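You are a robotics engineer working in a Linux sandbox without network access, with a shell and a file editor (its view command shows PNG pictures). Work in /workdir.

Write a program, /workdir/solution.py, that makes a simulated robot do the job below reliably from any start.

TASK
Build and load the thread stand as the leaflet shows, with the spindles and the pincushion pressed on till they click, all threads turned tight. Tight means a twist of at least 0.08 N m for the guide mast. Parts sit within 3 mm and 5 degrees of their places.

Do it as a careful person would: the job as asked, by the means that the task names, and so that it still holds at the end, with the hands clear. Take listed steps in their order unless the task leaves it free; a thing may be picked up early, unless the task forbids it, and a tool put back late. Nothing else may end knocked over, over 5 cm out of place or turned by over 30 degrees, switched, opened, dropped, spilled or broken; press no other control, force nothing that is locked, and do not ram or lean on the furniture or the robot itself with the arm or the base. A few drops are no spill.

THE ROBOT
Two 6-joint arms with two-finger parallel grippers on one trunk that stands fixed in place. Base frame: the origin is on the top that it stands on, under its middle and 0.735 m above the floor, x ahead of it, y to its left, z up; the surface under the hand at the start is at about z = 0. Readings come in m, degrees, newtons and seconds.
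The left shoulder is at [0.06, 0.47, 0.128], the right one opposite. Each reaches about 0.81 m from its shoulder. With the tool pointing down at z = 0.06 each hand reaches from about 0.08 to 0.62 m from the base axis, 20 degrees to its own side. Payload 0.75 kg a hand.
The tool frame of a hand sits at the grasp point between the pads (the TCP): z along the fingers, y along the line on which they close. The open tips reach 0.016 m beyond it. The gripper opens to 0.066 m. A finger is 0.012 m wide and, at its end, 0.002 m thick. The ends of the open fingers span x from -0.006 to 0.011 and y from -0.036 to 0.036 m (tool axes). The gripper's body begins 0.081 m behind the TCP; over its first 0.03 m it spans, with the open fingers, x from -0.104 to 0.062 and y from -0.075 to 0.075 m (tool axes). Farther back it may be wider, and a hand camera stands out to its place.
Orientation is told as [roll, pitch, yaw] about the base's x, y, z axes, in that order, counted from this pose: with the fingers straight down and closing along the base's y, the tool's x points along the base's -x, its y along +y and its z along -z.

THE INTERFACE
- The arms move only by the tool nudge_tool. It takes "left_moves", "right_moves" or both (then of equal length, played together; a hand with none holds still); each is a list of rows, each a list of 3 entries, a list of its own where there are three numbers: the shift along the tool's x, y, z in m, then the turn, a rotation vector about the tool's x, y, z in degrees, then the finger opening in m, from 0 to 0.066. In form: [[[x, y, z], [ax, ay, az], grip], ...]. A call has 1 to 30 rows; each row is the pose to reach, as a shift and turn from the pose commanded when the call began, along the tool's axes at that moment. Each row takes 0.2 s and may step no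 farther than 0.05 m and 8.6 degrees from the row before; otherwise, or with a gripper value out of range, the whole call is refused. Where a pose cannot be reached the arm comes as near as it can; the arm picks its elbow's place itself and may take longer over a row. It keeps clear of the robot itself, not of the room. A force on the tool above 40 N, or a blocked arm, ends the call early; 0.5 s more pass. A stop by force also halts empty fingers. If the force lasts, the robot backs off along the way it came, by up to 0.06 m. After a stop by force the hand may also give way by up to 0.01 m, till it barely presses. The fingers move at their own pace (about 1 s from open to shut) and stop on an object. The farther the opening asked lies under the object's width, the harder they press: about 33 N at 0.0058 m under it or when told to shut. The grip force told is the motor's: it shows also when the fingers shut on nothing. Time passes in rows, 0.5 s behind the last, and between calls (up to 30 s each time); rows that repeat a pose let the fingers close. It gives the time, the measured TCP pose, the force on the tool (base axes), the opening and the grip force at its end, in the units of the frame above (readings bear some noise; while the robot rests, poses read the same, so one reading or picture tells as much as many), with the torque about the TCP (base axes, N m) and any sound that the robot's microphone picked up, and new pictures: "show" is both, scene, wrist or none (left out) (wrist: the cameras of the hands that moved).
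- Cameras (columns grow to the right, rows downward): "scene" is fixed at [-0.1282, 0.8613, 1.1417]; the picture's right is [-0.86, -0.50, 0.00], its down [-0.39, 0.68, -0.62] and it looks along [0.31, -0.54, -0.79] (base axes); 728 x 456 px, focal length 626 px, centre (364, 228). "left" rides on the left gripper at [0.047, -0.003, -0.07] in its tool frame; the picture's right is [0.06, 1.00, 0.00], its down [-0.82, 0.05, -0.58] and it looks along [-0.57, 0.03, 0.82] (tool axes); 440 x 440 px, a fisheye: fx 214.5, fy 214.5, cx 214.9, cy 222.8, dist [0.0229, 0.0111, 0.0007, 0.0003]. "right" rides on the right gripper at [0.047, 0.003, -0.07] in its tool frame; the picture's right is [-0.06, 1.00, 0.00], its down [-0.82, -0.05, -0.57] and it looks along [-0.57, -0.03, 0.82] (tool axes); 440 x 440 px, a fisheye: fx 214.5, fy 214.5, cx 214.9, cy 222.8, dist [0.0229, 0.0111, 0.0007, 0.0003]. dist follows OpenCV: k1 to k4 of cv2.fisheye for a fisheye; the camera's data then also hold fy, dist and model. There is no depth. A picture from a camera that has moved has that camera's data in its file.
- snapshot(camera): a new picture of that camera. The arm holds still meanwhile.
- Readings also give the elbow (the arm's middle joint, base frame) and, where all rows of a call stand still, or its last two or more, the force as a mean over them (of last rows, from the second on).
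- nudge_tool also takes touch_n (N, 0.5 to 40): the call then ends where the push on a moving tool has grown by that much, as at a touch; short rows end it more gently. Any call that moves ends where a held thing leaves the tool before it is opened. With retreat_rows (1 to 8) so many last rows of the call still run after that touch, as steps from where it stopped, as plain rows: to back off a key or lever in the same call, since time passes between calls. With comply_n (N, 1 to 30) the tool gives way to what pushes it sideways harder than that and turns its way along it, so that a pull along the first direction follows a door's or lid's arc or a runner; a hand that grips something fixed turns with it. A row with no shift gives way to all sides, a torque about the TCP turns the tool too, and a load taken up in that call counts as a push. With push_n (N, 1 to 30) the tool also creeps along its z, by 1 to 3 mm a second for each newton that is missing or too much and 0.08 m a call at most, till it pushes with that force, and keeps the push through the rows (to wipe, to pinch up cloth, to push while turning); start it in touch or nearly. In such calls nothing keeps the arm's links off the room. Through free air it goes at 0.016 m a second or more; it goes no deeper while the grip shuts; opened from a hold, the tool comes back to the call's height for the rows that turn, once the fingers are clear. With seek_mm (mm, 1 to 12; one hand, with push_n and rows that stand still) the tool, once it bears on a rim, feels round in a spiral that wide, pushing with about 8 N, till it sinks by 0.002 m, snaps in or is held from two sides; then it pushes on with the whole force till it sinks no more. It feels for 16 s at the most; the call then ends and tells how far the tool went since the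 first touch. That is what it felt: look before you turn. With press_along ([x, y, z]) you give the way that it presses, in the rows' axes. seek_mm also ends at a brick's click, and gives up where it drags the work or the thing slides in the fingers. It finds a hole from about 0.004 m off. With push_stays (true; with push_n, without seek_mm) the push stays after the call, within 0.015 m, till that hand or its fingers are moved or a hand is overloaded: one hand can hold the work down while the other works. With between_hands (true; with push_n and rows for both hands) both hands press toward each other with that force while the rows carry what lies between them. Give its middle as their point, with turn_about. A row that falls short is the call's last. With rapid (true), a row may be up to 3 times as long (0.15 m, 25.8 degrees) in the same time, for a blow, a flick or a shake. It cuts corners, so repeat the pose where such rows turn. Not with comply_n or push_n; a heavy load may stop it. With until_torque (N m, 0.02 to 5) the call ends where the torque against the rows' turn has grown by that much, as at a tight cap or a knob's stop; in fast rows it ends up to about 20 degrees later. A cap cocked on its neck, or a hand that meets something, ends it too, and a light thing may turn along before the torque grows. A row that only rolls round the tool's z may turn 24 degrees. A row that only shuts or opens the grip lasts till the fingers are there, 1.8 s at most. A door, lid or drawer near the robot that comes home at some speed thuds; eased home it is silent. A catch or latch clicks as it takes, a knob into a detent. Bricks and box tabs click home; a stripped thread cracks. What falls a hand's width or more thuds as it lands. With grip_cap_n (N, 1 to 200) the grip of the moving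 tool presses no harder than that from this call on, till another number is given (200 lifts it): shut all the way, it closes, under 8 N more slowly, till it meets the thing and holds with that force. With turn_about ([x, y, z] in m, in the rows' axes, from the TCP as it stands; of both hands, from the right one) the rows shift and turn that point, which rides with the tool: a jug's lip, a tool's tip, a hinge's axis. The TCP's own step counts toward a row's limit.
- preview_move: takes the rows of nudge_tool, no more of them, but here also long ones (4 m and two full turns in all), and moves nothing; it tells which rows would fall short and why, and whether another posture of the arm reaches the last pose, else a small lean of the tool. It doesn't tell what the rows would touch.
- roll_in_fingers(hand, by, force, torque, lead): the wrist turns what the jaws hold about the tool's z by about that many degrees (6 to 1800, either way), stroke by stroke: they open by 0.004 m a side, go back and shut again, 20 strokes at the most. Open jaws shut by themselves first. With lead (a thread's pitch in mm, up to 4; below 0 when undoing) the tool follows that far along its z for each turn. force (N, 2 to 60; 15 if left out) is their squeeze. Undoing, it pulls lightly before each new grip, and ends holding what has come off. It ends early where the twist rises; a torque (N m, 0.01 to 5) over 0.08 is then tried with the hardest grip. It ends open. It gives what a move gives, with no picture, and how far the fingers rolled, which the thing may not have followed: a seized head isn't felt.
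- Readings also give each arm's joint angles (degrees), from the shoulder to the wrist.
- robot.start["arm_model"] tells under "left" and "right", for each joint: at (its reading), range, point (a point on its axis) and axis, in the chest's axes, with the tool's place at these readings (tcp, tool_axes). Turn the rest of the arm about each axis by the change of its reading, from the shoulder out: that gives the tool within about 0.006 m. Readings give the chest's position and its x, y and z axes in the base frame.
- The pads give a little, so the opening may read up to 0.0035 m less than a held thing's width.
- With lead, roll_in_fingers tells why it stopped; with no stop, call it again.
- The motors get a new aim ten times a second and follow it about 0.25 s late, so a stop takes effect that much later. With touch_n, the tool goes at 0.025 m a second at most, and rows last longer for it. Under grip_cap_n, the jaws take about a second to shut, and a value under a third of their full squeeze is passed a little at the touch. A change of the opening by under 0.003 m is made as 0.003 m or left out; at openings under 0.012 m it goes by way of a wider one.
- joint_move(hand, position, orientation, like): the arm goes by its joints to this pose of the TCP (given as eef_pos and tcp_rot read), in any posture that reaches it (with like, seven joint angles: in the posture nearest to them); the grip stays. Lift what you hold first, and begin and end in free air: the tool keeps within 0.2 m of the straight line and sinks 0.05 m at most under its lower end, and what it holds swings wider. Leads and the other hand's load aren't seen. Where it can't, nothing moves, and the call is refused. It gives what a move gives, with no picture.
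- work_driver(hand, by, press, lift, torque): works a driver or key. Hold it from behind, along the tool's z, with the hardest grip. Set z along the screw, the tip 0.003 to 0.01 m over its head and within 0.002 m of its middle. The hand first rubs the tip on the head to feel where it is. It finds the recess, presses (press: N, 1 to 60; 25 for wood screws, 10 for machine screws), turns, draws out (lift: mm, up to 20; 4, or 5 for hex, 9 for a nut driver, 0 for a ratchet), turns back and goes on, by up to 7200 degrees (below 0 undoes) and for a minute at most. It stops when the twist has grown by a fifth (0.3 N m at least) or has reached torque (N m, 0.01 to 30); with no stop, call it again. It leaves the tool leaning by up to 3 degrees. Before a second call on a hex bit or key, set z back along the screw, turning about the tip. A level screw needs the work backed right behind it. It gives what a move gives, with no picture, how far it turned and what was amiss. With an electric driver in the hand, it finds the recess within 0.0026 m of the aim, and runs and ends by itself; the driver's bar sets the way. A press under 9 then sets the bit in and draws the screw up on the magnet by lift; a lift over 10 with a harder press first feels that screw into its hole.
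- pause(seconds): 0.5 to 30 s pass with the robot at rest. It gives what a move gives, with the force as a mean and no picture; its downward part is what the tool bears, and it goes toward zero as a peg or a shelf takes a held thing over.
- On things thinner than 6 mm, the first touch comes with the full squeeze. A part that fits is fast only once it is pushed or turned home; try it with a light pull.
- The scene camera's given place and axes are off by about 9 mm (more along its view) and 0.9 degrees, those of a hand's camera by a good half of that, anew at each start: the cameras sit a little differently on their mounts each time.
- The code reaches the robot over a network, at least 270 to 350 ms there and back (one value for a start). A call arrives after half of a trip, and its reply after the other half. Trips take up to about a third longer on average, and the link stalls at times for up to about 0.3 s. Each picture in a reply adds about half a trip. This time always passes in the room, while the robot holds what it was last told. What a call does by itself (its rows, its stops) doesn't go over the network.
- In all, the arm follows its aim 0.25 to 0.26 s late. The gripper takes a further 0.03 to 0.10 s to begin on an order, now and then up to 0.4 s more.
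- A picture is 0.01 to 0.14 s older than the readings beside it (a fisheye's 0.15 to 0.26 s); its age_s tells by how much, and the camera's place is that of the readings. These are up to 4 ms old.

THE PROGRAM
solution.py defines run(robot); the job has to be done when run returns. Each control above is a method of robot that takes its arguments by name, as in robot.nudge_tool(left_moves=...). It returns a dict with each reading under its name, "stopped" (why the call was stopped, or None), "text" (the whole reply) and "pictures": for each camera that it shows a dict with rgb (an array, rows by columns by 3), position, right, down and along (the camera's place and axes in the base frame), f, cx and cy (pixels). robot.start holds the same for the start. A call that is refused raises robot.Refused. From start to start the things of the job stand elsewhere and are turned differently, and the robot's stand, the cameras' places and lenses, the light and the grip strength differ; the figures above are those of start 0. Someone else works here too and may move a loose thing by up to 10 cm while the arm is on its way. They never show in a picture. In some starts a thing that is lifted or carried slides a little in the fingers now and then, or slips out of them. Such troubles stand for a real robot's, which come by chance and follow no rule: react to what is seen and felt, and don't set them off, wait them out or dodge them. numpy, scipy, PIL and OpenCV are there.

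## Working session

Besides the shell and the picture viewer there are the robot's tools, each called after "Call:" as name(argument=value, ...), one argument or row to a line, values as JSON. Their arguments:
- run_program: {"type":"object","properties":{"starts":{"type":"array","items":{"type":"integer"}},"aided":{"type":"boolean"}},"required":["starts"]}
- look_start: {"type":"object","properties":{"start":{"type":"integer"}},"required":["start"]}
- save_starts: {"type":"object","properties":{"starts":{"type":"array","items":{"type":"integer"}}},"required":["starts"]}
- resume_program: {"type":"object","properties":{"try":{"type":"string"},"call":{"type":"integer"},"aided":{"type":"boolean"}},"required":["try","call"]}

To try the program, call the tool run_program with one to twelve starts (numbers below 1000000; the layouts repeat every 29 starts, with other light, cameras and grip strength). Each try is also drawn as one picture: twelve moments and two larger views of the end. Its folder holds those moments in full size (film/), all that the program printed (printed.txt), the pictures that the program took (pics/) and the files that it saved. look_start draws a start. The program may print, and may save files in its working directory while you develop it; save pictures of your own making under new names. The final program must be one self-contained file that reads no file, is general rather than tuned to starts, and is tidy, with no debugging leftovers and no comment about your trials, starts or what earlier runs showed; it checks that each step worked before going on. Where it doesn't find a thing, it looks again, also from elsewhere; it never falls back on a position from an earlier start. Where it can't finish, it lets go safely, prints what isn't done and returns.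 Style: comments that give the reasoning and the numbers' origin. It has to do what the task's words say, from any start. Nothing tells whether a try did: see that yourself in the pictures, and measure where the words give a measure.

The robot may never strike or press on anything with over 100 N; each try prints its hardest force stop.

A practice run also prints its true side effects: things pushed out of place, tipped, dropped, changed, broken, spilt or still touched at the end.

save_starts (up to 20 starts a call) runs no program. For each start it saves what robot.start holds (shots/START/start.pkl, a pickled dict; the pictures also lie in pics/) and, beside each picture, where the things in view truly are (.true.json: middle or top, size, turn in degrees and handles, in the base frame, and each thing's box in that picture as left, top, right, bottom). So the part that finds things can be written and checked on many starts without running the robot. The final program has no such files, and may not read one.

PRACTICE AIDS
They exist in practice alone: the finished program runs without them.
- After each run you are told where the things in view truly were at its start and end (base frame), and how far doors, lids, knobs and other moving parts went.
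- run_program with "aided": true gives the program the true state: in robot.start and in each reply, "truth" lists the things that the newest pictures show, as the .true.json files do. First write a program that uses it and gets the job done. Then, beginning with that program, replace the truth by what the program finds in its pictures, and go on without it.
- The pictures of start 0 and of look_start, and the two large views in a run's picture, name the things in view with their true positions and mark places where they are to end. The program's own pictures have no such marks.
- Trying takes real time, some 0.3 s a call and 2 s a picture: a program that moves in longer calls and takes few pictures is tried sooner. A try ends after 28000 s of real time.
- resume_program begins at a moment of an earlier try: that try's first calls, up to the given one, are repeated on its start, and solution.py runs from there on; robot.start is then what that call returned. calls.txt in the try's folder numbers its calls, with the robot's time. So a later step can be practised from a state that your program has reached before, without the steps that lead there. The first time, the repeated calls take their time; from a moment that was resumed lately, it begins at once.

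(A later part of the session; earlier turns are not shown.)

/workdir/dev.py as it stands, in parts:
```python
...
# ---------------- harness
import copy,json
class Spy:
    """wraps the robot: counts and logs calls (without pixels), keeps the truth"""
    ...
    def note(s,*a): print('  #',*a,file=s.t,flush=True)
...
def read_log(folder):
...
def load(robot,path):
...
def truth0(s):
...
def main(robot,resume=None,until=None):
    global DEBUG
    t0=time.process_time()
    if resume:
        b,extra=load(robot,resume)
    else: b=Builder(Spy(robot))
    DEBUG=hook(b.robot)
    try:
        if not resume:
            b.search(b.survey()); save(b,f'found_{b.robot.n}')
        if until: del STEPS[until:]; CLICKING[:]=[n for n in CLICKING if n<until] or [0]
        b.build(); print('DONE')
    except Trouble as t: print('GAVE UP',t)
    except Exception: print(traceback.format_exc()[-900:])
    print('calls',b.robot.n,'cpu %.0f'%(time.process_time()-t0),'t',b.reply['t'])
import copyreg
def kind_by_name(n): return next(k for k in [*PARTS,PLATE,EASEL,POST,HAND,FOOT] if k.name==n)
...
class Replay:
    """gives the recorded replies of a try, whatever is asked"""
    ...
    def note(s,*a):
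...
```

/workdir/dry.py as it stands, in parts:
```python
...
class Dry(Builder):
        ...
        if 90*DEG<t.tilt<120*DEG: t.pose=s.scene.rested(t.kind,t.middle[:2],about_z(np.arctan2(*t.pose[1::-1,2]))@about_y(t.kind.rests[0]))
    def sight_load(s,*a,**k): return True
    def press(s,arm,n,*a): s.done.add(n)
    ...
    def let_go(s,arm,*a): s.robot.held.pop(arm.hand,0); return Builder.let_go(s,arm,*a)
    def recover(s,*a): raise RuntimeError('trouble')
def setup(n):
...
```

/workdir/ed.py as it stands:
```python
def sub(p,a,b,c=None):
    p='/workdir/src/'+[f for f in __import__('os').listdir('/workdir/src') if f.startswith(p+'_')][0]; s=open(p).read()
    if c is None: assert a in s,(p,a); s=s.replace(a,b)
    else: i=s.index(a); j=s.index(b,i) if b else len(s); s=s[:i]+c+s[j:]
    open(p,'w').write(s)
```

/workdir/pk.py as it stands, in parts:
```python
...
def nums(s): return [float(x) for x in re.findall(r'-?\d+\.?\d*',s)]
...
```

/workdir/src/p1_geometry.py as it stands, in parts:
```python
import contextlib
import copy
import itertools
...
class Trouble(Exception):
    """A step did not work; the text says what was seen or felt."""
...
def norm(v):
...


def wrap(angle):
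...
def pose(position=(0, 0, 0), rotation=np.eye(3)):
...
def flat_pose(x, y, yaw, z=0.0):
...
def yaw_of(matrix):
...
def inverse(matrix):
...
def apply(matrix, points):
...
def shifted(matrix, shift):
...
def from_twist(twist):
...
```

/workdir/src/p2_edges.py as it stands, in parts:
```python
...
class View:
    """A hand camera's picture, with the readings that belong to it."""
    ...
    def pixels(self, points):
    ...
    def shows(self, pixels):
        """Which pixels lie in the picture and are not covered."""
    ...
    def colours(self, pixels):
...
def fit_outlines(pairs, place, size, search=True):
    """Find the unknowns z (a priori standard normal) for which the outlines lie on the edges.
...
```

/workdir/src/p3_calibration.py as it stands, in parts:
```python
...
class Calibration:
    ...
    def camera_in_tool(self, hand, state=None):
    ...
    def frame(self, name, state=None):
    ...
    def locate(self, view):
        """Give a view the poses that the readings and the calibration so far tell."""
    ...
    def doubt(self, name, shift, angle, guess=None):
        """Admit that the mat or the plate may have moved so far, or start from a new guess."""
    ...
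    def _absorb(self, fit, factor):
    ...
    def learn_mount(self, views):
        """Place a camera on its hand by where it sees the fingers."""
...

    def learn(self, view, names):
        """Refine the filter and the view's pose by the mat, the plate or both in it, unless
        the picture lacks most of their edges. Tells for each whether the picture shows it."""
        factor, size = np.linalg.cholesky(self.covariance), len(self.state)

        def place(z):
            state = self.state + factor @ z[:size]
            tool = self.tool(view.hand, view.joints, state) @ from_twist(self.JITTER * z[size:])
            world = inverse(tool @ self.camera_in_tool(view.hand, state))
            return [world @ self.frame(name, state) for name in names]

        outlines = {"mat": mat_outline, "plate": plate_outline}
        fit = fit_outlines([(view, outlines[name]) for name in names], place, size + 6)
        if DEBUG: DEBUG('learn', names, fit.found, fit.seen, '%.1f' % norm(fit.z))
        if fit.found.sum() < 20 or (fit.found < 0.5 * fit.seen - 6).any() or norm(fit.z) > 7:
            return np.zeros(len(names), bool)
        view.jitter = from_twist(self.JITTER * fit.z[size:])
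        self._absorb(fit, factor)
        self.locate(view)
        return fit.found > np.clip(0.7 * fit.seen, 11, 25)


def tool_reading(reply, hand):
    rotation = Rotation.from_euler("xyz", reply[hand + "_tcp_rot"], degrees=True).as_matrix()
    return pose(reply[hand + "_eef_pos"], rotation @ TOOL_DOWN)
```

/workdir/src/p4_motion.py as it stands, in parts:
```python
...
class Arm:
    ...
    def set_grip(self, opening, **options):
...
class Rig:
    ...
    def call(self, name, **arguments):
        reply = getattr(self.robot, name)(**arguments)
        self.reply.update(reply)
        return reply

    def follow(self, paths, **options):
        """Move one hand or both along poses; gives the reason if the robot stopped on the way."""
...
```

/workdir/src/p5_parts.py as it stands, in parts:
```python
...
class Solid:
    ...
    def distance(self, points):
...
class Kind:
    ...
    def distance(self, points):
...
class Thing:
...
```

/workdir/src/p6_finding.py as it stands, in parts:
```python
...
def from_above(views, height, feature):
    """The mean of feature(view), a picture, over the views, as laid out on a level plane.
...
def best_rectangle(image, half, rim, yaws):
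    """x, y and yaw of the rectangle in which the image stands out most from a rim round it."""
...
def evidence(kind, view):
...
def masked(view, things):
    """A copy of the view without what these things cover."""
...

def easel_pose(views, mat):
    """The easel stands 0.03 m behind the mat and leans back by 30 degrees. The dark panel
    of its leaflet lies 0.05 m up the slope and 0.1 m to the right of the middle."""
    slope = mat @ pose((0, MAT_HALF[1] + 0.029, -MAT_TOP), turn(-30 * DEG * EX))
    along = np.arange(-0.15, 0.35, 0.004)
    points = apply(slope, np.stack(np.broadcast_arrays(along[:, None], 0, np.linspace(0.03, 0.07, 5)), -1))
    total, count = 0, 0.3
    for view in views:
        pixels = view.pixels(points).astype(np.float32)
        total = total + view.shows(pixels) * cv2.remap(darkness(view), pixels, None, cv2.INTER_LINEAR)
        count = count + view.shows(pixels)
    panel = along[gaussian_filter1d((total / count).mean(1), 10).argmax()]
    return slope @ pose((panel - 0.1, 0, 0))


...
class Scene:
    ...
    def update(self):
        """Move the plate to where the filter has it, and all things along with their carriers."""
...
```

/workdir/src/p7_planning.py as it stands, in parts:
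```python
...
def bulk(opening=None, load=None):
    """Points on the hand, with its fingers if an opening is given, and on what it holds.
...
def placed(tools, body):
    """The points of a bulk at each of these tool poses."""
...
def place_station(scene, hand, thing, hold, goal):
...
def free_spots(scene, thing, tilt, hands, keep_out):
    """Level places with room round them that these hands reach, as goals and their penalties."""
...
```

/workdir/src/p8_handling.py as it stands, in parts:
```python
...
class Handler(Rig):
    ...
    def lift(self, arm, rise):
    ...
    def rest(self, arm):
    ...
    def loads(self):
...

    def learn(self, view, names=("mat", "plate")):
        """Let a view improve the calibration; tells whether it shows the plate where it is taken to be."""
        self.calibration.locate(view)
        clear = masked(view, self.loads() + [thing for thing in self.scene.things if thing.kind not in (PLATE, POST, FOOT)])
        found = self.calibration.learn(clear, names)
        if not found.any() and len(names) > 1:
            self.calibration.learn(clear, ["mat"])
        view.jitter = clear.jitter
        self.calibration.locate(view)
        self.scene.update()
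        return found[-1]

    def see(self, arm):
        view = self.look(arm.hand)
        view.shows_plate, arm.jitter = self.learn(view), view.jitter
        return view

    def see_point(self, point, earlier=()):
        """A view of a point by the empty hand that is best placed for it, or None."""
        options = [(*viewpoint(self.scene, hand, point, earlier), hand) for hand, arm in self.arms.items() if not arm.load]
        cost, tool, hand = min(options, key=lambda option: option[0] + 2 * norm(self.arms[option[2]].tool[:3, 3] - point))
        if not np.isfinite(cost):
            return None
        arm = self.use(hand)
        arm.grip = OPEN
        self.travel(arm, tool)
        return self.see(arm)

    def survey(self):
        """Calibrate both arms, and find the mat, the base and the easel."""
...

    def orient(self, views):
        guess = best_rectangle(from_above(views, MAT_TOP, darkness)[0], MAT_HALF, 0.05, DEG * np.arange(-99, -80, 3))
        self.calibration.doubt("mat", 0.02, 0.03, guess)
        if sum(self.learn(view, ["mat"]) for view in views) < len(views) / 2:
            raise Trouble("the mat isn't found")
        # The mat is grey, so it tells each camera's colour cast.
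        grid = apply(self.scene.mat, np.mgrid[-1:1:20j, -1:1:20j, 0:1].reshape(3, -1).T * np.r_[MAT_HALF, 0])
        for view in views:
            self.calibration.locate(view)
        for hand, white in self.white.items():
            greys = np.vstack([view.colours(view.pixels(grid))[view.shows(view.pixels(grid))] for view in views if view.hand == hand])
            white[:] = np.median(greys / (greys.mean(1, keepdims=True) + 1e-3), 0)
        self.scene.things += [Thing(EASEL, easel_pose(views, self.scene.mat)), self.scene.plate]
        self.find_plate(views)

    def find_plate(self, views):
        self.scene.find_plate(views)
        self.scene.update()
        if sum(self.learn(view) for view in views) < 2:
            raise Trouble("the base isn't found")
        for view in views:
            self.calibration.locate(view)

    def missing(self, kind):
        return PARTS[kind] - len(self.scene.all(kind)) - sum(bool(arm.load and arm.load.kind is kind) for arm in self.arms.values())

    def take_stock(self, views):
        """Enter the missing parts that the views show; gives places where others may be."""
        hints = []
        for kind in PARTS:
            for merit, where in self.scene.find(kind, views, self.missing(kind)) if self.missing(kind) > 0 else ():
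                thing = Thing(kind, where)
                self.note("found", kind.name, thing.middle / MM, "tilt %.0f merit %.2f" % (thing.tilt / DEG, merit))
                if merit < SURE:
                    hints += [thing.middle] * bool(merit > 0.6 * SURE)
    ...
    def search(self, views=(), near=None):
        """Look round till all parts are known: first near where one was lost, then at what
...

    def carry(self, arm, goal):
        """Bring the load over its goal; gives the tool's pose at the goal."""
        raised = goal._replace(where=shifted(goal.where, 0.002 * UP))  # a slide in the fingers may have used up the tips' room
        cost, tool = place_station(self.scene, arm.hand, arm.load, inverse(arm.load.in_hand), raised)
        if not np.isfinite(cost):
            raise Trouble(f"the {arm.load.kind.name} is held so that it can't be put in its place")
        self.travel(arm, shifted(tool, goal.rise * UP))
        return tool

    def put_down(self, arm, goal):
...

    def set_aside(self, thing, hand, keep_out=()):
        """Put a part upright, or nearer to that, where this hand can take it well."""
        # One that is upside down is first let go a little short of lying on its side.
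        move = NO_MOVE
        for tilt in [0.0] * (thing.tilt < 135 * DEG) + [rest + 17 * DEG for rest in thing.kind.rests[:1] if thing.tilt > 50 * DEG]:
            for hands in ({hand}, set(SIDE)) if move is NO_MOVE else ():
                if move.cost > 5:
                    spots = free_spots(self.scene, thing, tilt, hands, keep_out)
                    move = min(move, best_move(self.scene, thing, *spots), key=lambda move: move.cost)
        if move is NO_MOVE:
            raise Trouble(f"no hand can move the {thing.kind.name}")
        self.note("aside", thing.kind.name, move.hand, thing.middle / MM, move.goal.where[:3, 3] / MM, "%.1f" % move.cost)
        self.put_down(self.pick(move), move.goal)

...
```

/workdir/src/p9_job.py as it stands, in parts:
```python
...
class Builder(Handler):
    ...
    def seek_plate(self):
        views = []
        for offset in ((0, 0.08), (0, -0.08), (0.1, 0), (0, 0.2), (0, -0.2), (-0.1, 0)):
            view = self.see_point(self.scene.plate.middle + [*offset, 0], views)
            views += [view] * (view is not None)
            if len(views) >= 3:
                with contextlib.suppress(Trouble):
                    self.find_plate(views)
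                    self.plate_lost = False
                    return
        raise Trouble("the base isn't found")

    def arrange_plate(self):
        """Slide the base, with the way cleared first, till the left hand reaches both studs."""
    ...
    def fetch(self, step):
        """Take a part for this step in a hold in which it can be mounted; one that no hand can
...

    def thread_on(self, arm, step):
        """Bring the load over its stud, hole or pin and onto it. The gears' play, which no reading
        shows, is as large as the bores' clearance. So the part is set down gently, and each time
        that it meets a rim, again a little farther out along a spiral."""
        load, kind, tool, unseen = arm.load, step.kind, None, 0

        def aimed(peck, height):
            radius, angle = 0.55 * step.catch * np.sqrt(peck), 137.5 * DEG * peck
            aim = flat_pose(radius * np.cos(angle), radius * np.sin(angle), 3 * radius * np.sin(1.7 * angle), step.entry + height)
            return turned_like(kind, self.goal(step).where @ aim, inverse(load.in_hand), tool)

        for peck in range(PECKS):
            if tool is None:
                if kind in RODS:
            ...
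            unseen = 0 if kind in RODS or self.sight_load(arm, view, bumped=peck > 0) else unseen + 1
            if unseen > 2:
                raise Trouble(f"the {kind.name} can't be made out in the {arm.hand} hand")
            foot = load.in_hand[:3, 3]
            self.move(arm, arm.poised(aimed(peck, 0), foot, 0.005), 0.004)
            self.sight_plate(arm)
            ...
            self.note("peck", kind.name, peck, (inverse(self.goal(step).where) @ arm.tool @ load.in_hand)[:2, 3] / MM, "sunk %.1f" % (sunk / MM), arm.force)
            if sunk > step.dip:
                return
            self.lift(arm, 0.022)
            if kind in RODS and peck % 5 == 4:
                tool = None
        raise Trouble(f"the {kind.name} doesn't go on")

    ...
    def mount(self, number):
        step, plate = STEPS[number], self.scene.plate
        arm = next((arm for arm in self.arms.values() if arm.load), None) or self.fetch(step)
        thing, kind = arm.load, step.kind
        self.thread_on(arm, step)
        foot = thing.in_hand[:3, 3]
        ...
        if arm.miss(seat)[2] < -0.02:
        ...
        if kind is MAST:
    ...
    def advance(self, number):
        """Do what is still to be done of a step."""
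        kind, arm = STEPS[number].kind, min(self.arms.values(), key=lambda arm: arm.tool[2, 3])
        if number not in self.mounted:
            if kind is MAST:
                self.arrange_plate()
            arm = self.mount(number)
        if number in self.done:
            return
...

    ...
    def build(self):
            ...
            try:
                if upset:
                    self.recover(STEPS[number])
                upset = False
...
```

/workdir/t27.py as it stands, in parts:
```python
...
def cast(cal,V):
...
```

View /workdir/v/m.png

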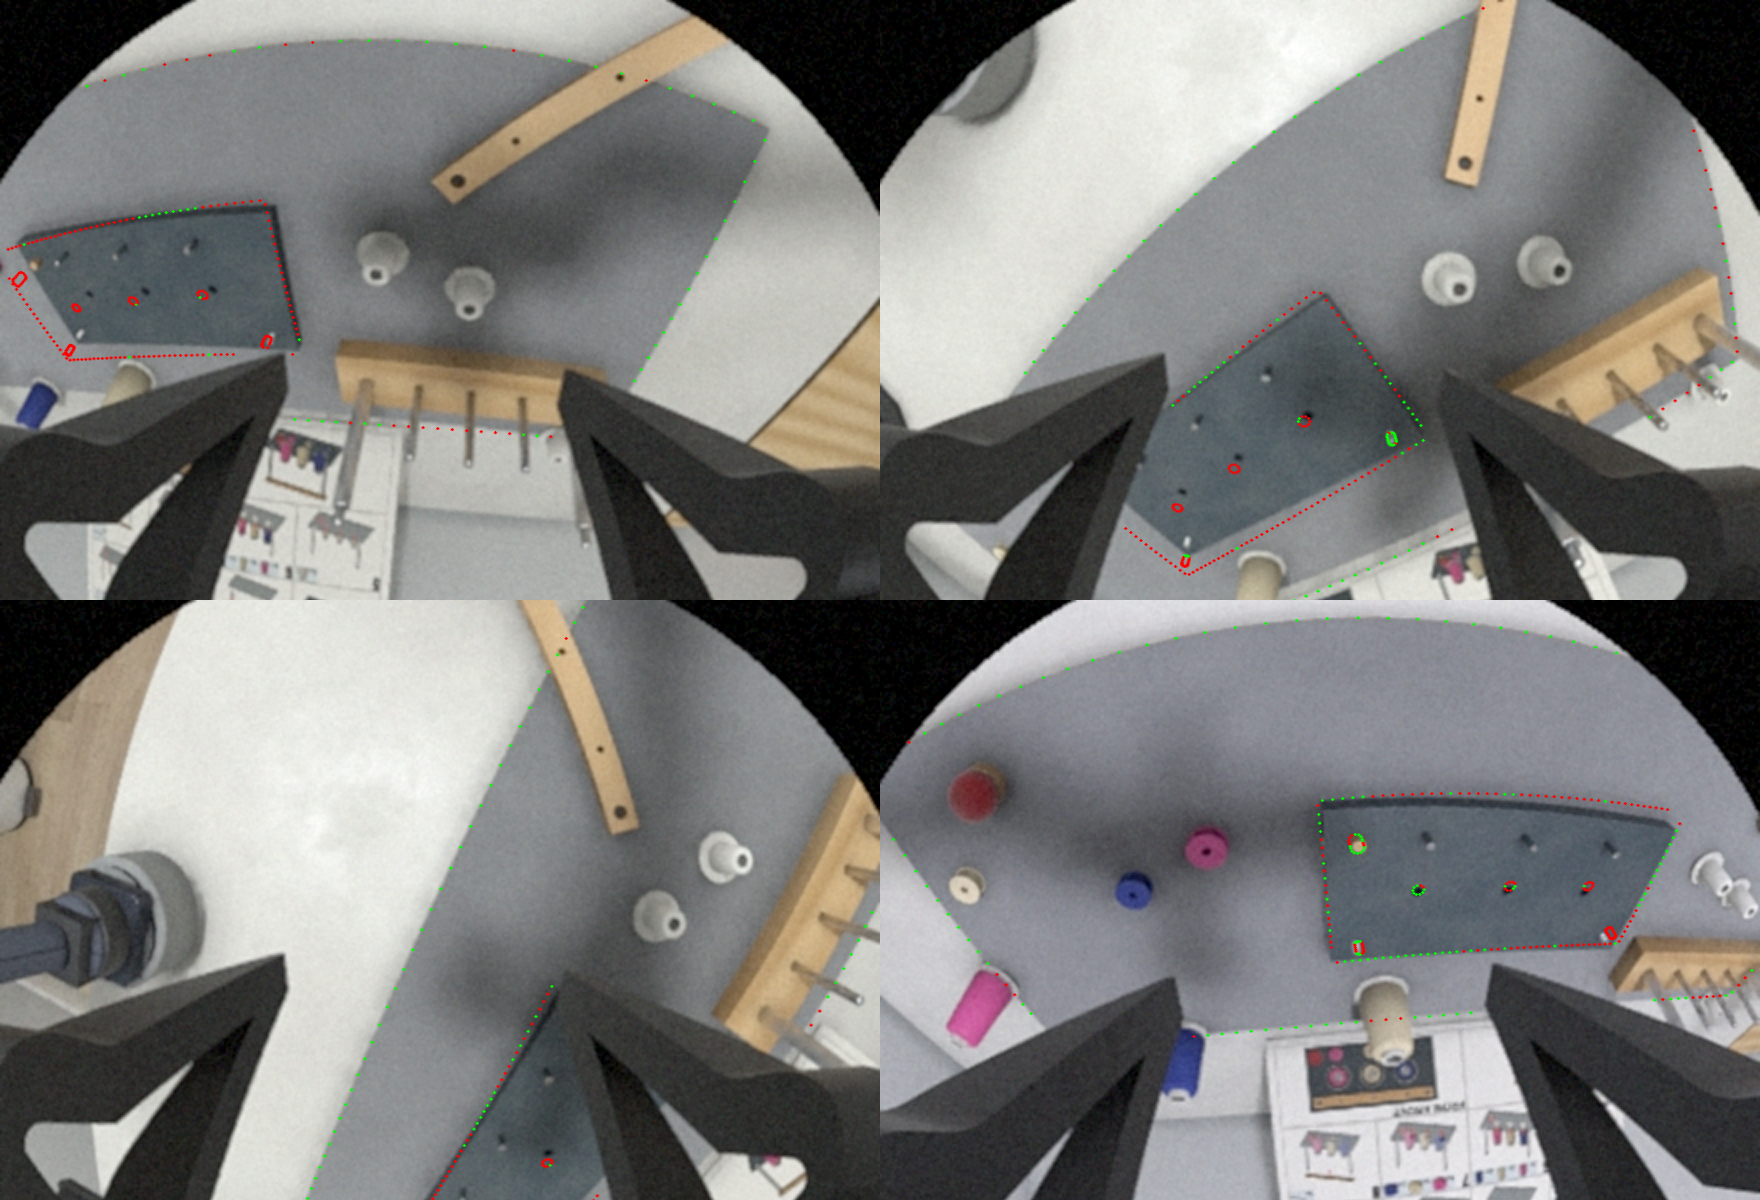

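```bash
cd /workdir; grep -h "learn" runs/026_start8/trace.txt | head -8 | cut -c10-100 | tr '\n' '|'; echo; python3 - <<'E'
import re,glob,numpy as np
for r in ('026_start3','026_start4','026_start7'):
    R=[]
    for l in open(f'/workdir/runs/{r}/trace.txt'):
        m=re.search(r"learn \('mat', 'plate'\) \[ *(\d+)\. +(\d+)\.\] \[ *(\d+) +(\d+)\] (\S+)",l)
        if m: R.append(list(map(float,m.groups())))
    R=np.array(R); p=R[R[:,3]>40]; m=R[R[:,2]>20]
    print(r,len(R),'plate',np.percentile(p[:,1]/p[:,3],[0,1,3,10,50]).round(2),'mat',np.percentile(m[:,0]/m[:,2],[0,1,3,10,50]).round(2),'z',np.percentile(R[:,4],[50,90,99,100]))
E
grep -n -B12 "no longer where" runs/026_start7/trace.txt | cut -c1-170 | head -24
```

```text
 ['mat'] [52.] [64] 1.2| ['mat'] [62.] [90] 1.8| ['mat'] [66.] [105] 2.9| ['mat'] [33.] [50] 2.6| ['mat'] [11.] [50] 0.5| ['mat'] [24.] [36] 4.0| ['mat'] [26.] [76] 1.1| ['mat'] [62.] [79] 1.8|
026_start3 80 plate [0.   0.19 0.33 0.58 0.86] mat [0.78 0.81 0.86 0.89 1.  ] z [1.15  2.3   4.189 4.9  ]
026_start4 295 plate [0.15 0.31 0.61 0.79 0.85] mat [0.73 0.83 0.83 0.86 0.87] z [0.7 1.6 2.6 3.8]
026_start7 87 plate [0.63 0.63 0.65 0.73 0.87] mat [0.51 0.51 0.52 0.61 0.82] z [1.4   2.3   3.528 3.7  ]
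526-330 nudge_tool {'right_moves': 1} t656.1 [ 272.2 -385.    36.1] [1.9, 20.5, 17.2] F[2.2, 1.1, 4.9] T[-0.12, 0.14, 0.07] w31.2 f26  
527-331 nudge_tool {'right_moves': 12} t659.4 [ 270.8 -385.7  114.1] [2.4, 20.0, 17.7] F[0.9, -0.9, -5.0] T[0.12, -0.21, -0.02] w31.2 f26  
528-332 snapshot {'camera': 'right'}   
529-  # learn ('mat', 'plate') [36.  0.] [36  0] 0.9
530-  # in hand pincushion [ 0.4 -0.   1.1  0.  -0.  -0. ] 0.84 0.84
531-333 nudge_tool {'right_moves': 30} t668.1 [ 312.8 -122.4  126.9] [-2.1, 5.4, 146.7] F[-3.6, -5.6, -1.2] T[-0.2, 0.06, -0.02] w31.2 f26  
532-334 nudge_tool {'right_moves': 20} t672.9 [213.2  39.1  95.8] [-2.2, 18.1, -143.7] F[1.3, 1.4, 3.5] T[-0.2, 0.11, -0.06] w31.2 f27  
533-335 snapshot {'camera': 'right'}   
534-  # learn ('mat', 'plate') [  1. 103.] [ 16 109] 3.7
535-  # learn ['mat'] [3.] [16] 0.3
536-  # learn ('mat', 'plate') [  1. 103.] [ 16 109] 3.0
537-  # learn ['mat'] [3.] [16] 0.3
538:  # TROUBLE the base is no longer where it was
```

```bash
cd /workdir; cat > e7.py <<'E'
from ed import sub
sub('p8','    def learn(self, view','    def see(self','''    def learn(self, view, share=0.5):
        """Let a view improve the calibration by the mat and the plate, or else by one of them.
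        Tells whether it shows the plate where it is taken to be."""
        self.calibration.locate(view)
        clear = masked(view, self.loads() + [thing for thing in self.scene.things if thing.kind not in (PLATE, POST, FOOT)])
        shown = (self.calibration.learn(clear, ["mat", "plate"], share) or self.calibration.learn(clear, ["plate"], 0.8)
                 or self.calibration.learn(clear, ["mat"], share))
        view.jitter = clear.jitter
        self.calibration.locate(view)
        self.scene.update()
        return "plate" in shown

''')
sub('p3','    def learn(self, view, names):','def tool_reading','''    def learn(self, view, names, share):
        """Refine the filter and the view's pose by the mat, the plate or both in it, unless the
        picture has less than this share of their edges. Gives those that it shows clearly."""
        factor, size = np.linalg.cholesky(self.covariance), len(self.state)

        def place(z):
            state = self.state + factor @ z[:size]
            tool = self.tool(view.hand, view.joints, state) @ from_twist(self.JITTER * z[size:])
            world = inverse(tool @ self.camera_in_tool(view.hand, state))
            return [world @ self.frame(name, state) for name in names]

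        outlines = {"mat": mat_outline, "plate": plate_outline}
        fit = fit_outlines([(view, outlines[name]) for name in names], place, size + 6)
        if DEBUG: DEBUG('learn', names, fit.found, fit.seen, '%.1f' % norm(fit.z))
        if fit.found.sum() < 20 or (fit.found < share * fit.seen - 6).any() or norm(fit.z) > 7:
            return []
        view.jitter = from_twist(self.JITTER * fit.z[size:])
        self._absorb(fit, factor)
        self.locate(view)
        return list(itertools.compress(names, fit.found > np.clip(0.7 * fit.seen, 11, 25)))


''')
sub('p8','    def orient(self, views):','    def missing(','''    def orient(self, views):
        """The mat alone gives a rough calibration, good enough to find the base. As one of its edges
        can be mistaken, the filter then starts again with both, till the views agree."""
        calibration, fresh = self.calibration, copy.deepcopy(self.calibration)
        guess = best_rectangle(from_above(views, MAT_TOP, darkness)[0], MAT_HALF, 0.05, DEG * np.arange(-99, -80, 3))
        calibration.doubt("mat", 0.02, 0.03, guess)
        for view in views:
            calibration.learn(view, ["mat"], 0.7)
        # The mat is grey, so it tells each camera's colour cast.
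        grid = apply(self.scene.mat, np.mgrid[-1:1:20j, -1:1:20j, 0:1].reshape(3, -1).T * np.r_[MAT_HALF, 0])
        for view in views:
            calibration.locate(view)
        for hand, white in self.white.items():
            greys = np.vstack([view.colours(view.pixels(grid))[view.shows(view.pixels(grid))] for view in views if view.hand == hand])
            white[:] = np.median(greys / (greys.mean(1, keepdims=True) + 1e-3), 0)
        guesses = calibration.state[calibration.FLAT["mat"]], plate_place(views)
        self.scene.things.append(self.scene.plate)
        for attempt in range(4):
            calibration.state, calibration.covariance = fresh.state.copy(), fresh.covariance.copy()
            for name, guess in zip(("mat", "plate"), guesses):
                calibration.doubt(name, 0.012, 0.04, guess)
            for view in views:
                view.jitter = np.eye(4)
            shown = [view.hand for view in views[attempt:] + views[:attempt] if self.learn(view, 0.7)]
            self.note("orient", attempt, shown.count("left"), shown.count("right"))
            if min(shown.count(hand) for hand in SIDE) >= 3:
                break
        else:
            raise Trouble("the views don't agree on where the mat and the base are")
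        for view in views:
            calibration.locate(view)
        self.scene.things.append(Thing(EASEL, easel_pose(views, self.scene.mat)))

''')
sub('p6','''
    def find_plate(self, views):''','','')
sub('p6','def easel_pose(','''def plate_place(views):
    """x, y and yaw of the plate, from its tint; the wooden peg tells its ends apart."""
    x, y, yaw = best_rectangle(from_above(views, MAT_TOP + PLATE_TOP, plate_tint)[0],
                               PLATE_HALF, 0.02, DEG * np.arange(0, 180, 4))
    warmth = from_above(views, MAT_TOP + PLATE_TOP + 0.005, lambda view: evidence(CUSHION, view))[0]
    pegs = [apply(flat_pose(x, y, yaw + half_turn), PEG)[:2] for half_turn in (0, np.pi)]
    yaw += np.pi * np.argmax([warmth[np.linalg.norm(TABLE - peg, axis=-1) < 0.016].max(initial=0) for peg in pegs])
    return x, y, wrap(yaw)


def easel_pose(''')
sub('p9','''            if len(views) >= 3:
''','''        raise Trouble("the base isn't''','''            if len(views) >= 3:
                self.calibration.doubt("plate", 0.006, 0.04, plate_place(views))
                self.scene.update()
                if sum(self.learn(view, 0.6) for view in views) >= 2:
                    self.plate_lost = False
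                    return
''')
sub('p1','import contextlib\n','')
E
python3 e7.py; cat > t71.py <<'E'
from dev import *
import dev
for f in sys.argv[1:]:
    t0=time.process_time(); R=[]; N=[]
    if f.startswith('020'):
        L=read_log('runs/'+f); b=Builder(Replay(f)); V=[]; rep=dict(L[0][3]); cal=b.calibration
        for n,name,k,r in L[1:]:
            rep.update(r)
            if name=='snapshot' and k['camera']!='scene': h=k['camera']; v=View(h,r['pictures'][h],rep[h+'_width'],cal.mount[h]); v.white=b.white[h]; cal.locate(v); V.append(v)
        W=[]
        for h in SIDE:
            v=[x for x in V if x.hand==h]; cal.learn_mount(v[:3]); W+=v[2:]
        go=lambda:b.orient(W)
    else: b=Builder(Replay(f)); go=b.survey
    b.note=lambda *a:N.append(a[1:])
    dev.DEBUG=lambda *a:R.append((a[2]/np.maximum(a[3],1))[a[3]>20].min(initial=1)) if a[0]=='learn' and len(a[1])==2 else 0
    try: go()
    except Trouble as t: print(t)
    s=int(f.split('start')[1]); T=[t for t in truth0(s) if 'base' in t['name']][0]
    print(f,N,np.sort(R)[[0,1,2,len(R)//2]],(b.scene.plate.pose[:2,3]-T['centre'][:2])/MM,'%.1f'%(wrap(yaw_of(b.scene.plate.pose)-T['yaw']*DEG)/DEG),'%.0fs'%(time.process_time()-t0))
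E
python3 t71.py 026_start{3,4,7,8} 020_start{0,1,2,6} > v/a.txt & python3 t71.py 020_start{7,11,13,16,22,24,26,28} > v/b.txt; wait; cat v/a.txt v/b.txt
```

```text
026_start3 [(0, 6, 6)] [0.75 0.8  0.85 0.9 ] [2.21 1.19] 0.2 3s
026_start4 [(0, 7, 6)] [0.81 0.87 0.87 0.9 ] [-6.19 -1.  ] 0.3 4s
026_start7 [(0, 6, 6)] [0.77 0.77 0.82 0.86] [-1.14 -1.46] -0.2 3s
026_start8 [(0, 6, 6)] [0.73 0.8  0.8  0.86] [6.42 0.18] 0.1 2s
020_start0 [(0, 6, 6)] [0.78 0.85 0.87 0.9 ] [ 0.61 -1.74] -0.6 2s
020_start1 [(0, 7, 6)] [0.59 0.6  0.63 0.78] [-0.75 -6.19] -0.8 2s
020_start2 [(0, 6, 6)] [0.77 0.83 0.84 0.86] [0.76 4.16] 0.6 2s
020_start6 [(0, 6, 6)] [0.83 0.83 0.83 0.88] [0.93 2.1 ] 0.0 2s
020_start7 [(0, 6, 6)] [0.74 0.8  0.81 0.86] [-1.24 -1.74] -0.2 3s
020_start11 [(0, 6, 6)] [0.71 0.78 0.82 0.86] [-5.54  1.53] -0.1 2s
020_start13 [(0, 6, 6)] [0.76 0.76 0.81 0.88] [-6.11  4.29] 1.2 3s
020_start16 [(0, 6, 6)] [0.54 0.59 0.63 0.81] [-2.92 -3.76] -1.0 2s
020_start22 [(0, 7, 6)] [0.79 0.81 0.81 0.9 ] [ 2.35 -8.64] -1.1 2s
020_start24 [(0, 6, 6)] [0.8  0.8  0.83 0.87] [-8.08 -1.02] -0.0 2s
020_start26 [(0, 6, 6)] [0.54 0.69 0.76 0.82] [-1.13 -1.09] -0.5 2s
020_start28 [(0, 6, 6)] [0.68 0.71 0.72 0.84] [-4.38 -2.17] -0.5 2s
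```

```bash
cd /workdir; cat > e8.py <<'E'
from ed import sub
sub('p8','''    def set_aside(self''','''    def stow(self, arm):
        """Put down what a hand holds, in the steadiest way that its hold allows."""
        thing = arm.load
        thing.pose = arm.tool @ thing.in_hand
        for tilt in sorted([0.0, *thing.kind.rests], reverse=thing.kind in RODS):
            goals, costs = free_spots(self.scene, thing, tilt, {arm.hand}, ())
            costs = [cost + place_station(self.scene, arm.hand, thing, inverse(thing.in_hand), goal)[0]
                     for cost, goal in zip(costs, goals)]
            if np.isfinite(costs).any():
                return self.put_down(arm, goals[np.argmin(costs)])
        raise Trouble(f"the {arm.hand} hand finds no place to put down the {thing.kind.name}")

    def set_aside(self''')
sub('p9','    def recover(','','''    def back_off(self):
        """Get the hands up from whatever they are near."""
        for arm in self.arms.values():
            if arm.load is None:
                arm.set_grip(min(arm.width + PICK_GAP, OPEN))
            points = placed([arm.tool], bulk(arm.width, arm.load))[0]
            near = [thing.points[:, 2].max() for thing in self.scene.things if thing.kind not in (POST, EASEL)
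                    and thing.distance(points).min() < 0.006]
            rise = max(near, default=MAT_TOP) + 0.015 - points[:, 2].min()
            if rise > 0:
                self.lift(arm, max(0.01, rise))

    def recover(self, step):
        """Find again what is lost, and put down a part that is of no use for the step as it is held."""
        self.back_off()
        if self.plate_lost:
            self.seek_plate()
        for arm in self.arms.values():
            if arm.load and (arm.load.kind is not step.kind or not np.isfinite(self.station(arm, self.goal(step))[0])):
                self.stow(arm)
        self.search(near=self.lost_at)

    def next_step(self):
        """The first step that is not done; but a rod in the hand, which can't stand by itself, goes first."""
        waiting = sorted(set(range(len(STEPS))) - self.done)
        rods = [arm.load.kind for arm in self.arms.values() if arm.load and arm.load.kind in RODS]
        return next((number for number in waiting if STEPS[number].kind in rods and number not in self.mounted), waiting[0])

    def build(self):
        failures, upset = [0] * len(STEPS), False
        while len(self.done) < len(STEPS):
            number = self.next_step()
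            try:
                if upset:
                    self.recover(STEPS[number])
                upset = False
                self.advance(number)
                if DEBUG: DEBUG("step", self, number)
            except Trouble as trouble:
                print(f"{STEPS[number].kind.name}: {trouble}")
                self.note("TROUBLE", trouble)
                if DEBUG: DEBUG("trouble", self, number)
                failures[number], upset = failures[number] + 1, True
                if failures[number] == ATTEMPTS:
                    raise

    def clear_hands(self):
        with contextlib.suppress(Trouble):
            self.back_off()
        for arm in self.arms.values():
            with contextlib.suppress(Trouble):
                if arm.load:
                    self.stow(arm)
                self.rest(arm)


def run(robot):
    builder = Builder(robot)
    try:
        builder.search(builder.survey())
        builder.build()
        print("The thread stand is built and loaded.")
    except Trouble as trouble:
        print(f"Given up: {trouble}. Not done:",
              ", ".join(step.kind.name for number, step in enumerate(STEPS) if number not in builder.done))
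    builder.clear_hands()
''')
sub('p1','import copy\n','import contextlib\nimport copy\n')
sub('p8','''    def carry(self, arm, goal):''','''        if not np.isfinite(cost):
            raise Trouble(f"the {arm.load''','''    def station(self, arm, goal):
        """The cost and the tool's pose for setting the load down at a goal."""
        raised = goal._replace(where=shifted(goal.where, 0.002 * UP))  # a slide in the fingers may have used up the tips' room
        return place_station(self.scene, arm.hand, arm.load, inverse(arm.load.in_hand), raised)

    def carry(self, arm, goal):
        """Bring the load over its goal; gives the tool's pose at the goal."""
        cost, tool = self.station(arm, goal)
''')
sub('p8','''            costs = [cost + place_station(self.scene, arm.hand, thing, inverse(thing.in_hand), goal)[0]
                     for cost, goal in zip(costs, goals)]
''','''            costs = [cost + self.station(arm, goal)[0] for cost, goal in zip(costs, goals)]
''')
sub('p4','''        reply = getattr(self.robot, name)(**arguments)
''','''        try:
            reply = getattr(self.robot, name)(**arguments)
        except self.robot.Refused as refusal:
            raise Trouble(f"the robot refused a move: {refusal}") from refusal
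''')
sub('p9','''        arm = next((arm for arm in self.arms.values() if arm.load), None) or self.fetch(step)
''','''        arm = next((arm for arm in self.arms.values() if arm.load), None) or self.fetch(step)
''')
sub('p9','''        if number not in self.mounted:
            if kind is MAST:
                self.arrange_plate()
''','''        if number not in self.mounted:
            if kind is MAST and not self.loads():
                self.arrange_plate()
''')
sub('p9','''            if sunk > step.dip:
                return
            self.lift(arm, 0.022)
''','''            if sunk > step.dip:
                return
            self.lift(arm, 0.022)
            if not self.done >= set(range(STEPS.index(step) if kind not in RODS else 0)):
                raise Trouble("a part under it came loose")
''')
sub('p9','''    def thread_on(self, arm, step):''','''    def thread_on(self, arm, number):''')
sub('p9','''        load, kind, tool, unseen = arm.load, step.kind, None, 0
''','''        load, kind, step, tool, unseen = arm.load, arm.load.kind, STEPS[number], None, 0
''')
sub('p9','''            if not self.done >= set(range(STEPS.index(step) if kind not in RODS else 0)):
''','''            if self.next_step() != number:
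''')
sub('p9','self.thread_on(arm, step)','self.thread_on(arm, number)')
sub('p9','''                if upset:
                    self.recover(''','''                if upset or any(load.kind is not STEPS[number].kind for load in self.loads()):
                    self.recover(''')
s=open('dev.py').read()
s=s.replace("""    except Exception: print(traceback.format_exc()[-900:])
""","""    except Exception: print(traceback.format_exc()[-900:])
    if not until: b.clear_hands()
""")
open('dev.py','w').write(s)
E
python3 e8.py; sed -i 's/    def sight_load(s,\*a,\*\*k): return True/    def sight_load(s,*a,**k): return True\n    def shifted_in_hand(s,*a): return False/' dry.py; cat dryall.sh; time python3 dry.py 3 13; cat pk.py
```

```text
cd /workdir; A=(); B=(); i=0; for n in "$@"; do if ((i++%2)); then A+=($n); else B+=($n); fi; done
timeout 570 python3 dry.py ${A[@]} > /tmp/d1.txt 2>&1 & timeout 570 python3 dry.py ${B[@]} > /tmp/d2.txt 2>&1; wait
cat /tmp/d1.txt /tmp/d2.txt | sed 's/calls.*rows [0-9]* //; s/[lr][0-2]\.[0-9]\/[0-9.]* \?/./g' | cut -c1-260
3 ok 38s calls 853 rows 3299 |  [288. 176.] -90 ['cone', 'guid'] 0.0; aside cohol0.4 gubal1.5 becor1.5 blbor0.7 bebor1.0 pibor0.9 | cost l0.1/0.0 l0.4/0.3 r0.5/0.0 l0.1/0.0 l0.1/0.0 l0.3/0.1 l0.3/0.3 l0.2/0.2 l0.4/0.3 l1.1/0.0 l0.4/0.0 r2.0/0.1 l6.7/0.3 l0.6/0.3 r5.9/0.3 l0.6/0.3 l2.3/1.5 l0.5/0.0
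pink cone: the right hand has no free way
13 FAIL at 11 25s calls 560 rows 2248 |  [288. 176.] -90 ['cone', 'guid'] 0.0; aside cohol0.2 gubal1.6 blcor1.3 | cost l0.1/0.0 l0.3/0.3 r0.5/0.0 l0.1/0.0 l0.1/0.0 l0.3/0.1 l0.3/0.3 l0.2/0.2 l0.8/0.3 l0.2/0.0 l1.4/0.0 r1.9/0.1
"""pk.py RUN [a b]: compact story of a try"""
import sys,re
import numpy as np
run=sys.argv[1]; a,b=(map(int,sys.argv[2:4]) if len(sys.argv)>3 else (0,10**6)); n=0; out=[]
def nums(s): return [float(x) for x in re.findall(r'-?\d+\.?\d*',s)]
for l in open(f'/workdir/runs/{run}/trace.txt'):
    if l[0].isdigit():
        n=int(l.split()[0])
        if a<=n<=b:
            m=re.search('heard: (.*)',l)
            if m: out.append('<%s@%d>'%(m[1].strip()[:30],n))
            if 'STOP' in l and 'as much as was asked' not in l and 'torque asked' not in l: out.append('STOP@%d(%s)'%(n,l.split('STOP:')[1][:70]))
        continue
    if not a<=n<=b: continue
    w=l[4:].split(); k=w[0] if w else ''
    if k=='peck':
        v=nums(l.split('before')[1]); out.append('(%.1f %.1f|%.1f)'%(v[0],v[1],v[6]))
    elif k=='pick': out.append('\n%d pick %s'%(n,l[9:].split('[')[0].strip()+' L'+w[-1]))
    elif k=='TROUBLE': out.append('!!%d %s'%(n,' '.join(w[1:])))
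    elif k=='press': out.append('P%s:%s'%(w[1],w[2]))
    elif k=='down': out.append('down %.1f'%nums(l)[2])
    elif k=='seated': out.append('seat%s'%re.sub(r'\s+',' ',l[l.index('['):]).strip())
    elif k=='aside': out.append('\naside')
    elif k=='slid': out.append('\n%d slid %s'%(n,re.sub(r'\s+',' ',l[9:]).strip()))
    elif k=='twists': out.append('tw%s'%np.round(nums(l),2))
    elif k=='reach': out.append('reach%s'%re.sub(r'\s+',' ',l[l.index('['):]).strip())
    elif k=='in' and (max(map(abs,nums(l)[:6]))>2.5 or nums(l)[-1]<.5): out.append('IH%s'%re.sub(r'\s+',' ',l[l.index('['):]).strip())
print(' '.join(out))
real	1m4.152s
user	1m3.986s
sys	0m0.112s
```

```bash
cd /workdir; python3 - <<'E'
s=open('pk.py').read()
s=s.replace("v=nums(l.split('before')[1]); out.append('(%.1f %.1f|%.1f)'%(v[0],v[1],v[6]))","out.append('%.0f'%nums(l.split('sunk')[1])[0])")
s=s.replace("out.append('\\n%d pick %s'%(n,l[9:].split('[')[0].strip()+' L'+w[-1]))","out.append('| %d %s'%(n,''.join(x[:3].capitalize() for x in l[9:].split('[')[0].split()[:-1])+l[9:].split('[')[0].split()[-1][0].upper()+w[-1]))")
s=s.replace("out.append('\\naside')","out.append('| aside')").replace("'P%s:%s'%(w[1],w[2])","'P%s'%w[1]").replace("'\\n%d slid %s'","'| %d slid %s'")
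s=s.replace("out.append('seat%s'%re.sub(r'\\s+',' ',l[l.index('['):]).strip())","out.append('seat%.1f/%s'%(np.linalg.norm(nums(l)[:3]),w[-1][1:]))")
s=s.replace("    elif k=='aside'","    elif k=='top' and nums(l)[0]>1.5: out.append('top%.0f'%nums(l)[0])\n    elif k=='aside'")
s=s.replace("'down %.1f'%","'d%.0f'%")
open('pk.py','w').write(s)
E
cat > t72.py <<'E'
import dry
from dry import *
b=setup(13)
try: b.build()
except RuntimeError: pass
print(b.robot.log[-6:]); arm=b.arms['right']; print(arm.tool, arm.load and arm.load.kind.name)
for t in b.scene.things: print(t.kind.name,(t.middle/MM).round(),end='; ')
E
python3 t72.py
```

```text
pink cone: the right hand has no free way
[('pick', 'beige cone', 'left', array([ 0., -0., -0.]), 'lean 30'), ('peck', 'beige cone', 0, array([-0.01, -0.02]), 'sunk 8.8', array([0, 0, 0])), ('down', 'beige cone', array([ 0.76, -1.82,  3.88]), array([0, 0, 0])), ('fetch', 'pink cone', 'right', '1.9/0.1'), ('pick', 'pink cone', 'right', array([ 0.,  0., -0.]), 'lean 40'), ('TROUBLE', Trouble('the right hand has no free way'))]
[[-0.75  0.19 -0.63  0.41]
 [ 0.15  0.98  0.12 -0.33]
 [ 0.64  0.   -0.77  0.14]
 [ 0.    0.    0.    1.  ]] pink cone
post [  0.   0. 300.]; arm's foot [ 60. 470.  25.]; arm's foot [  60. -470.   25.]; easel [654.  30. 132.]; base [288. 176.  24.]; blue bobbin [ 316. -292.   14.]; pink bobbin [ 339. -191.   14.]; beige bobbin [ 360. -255.   14.]; rack [466. 345.  21.]; guide bar [140. 180.   4.]; mast [335. 286.  98.]; mast [335.  66.  98.]; pincushion [245.  66.  37.]; spindle [288. 244.  58.]; spindle [288. 176.  58.]; spindle [288. 108.  58.]; cone holder [288. 244.  38.]; cone holder [288. 176.  38.]; cone holder [288. 108.  38.]; blue cone [288. 244.  62.]; beige cone [288. 176.  62.]; 
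```

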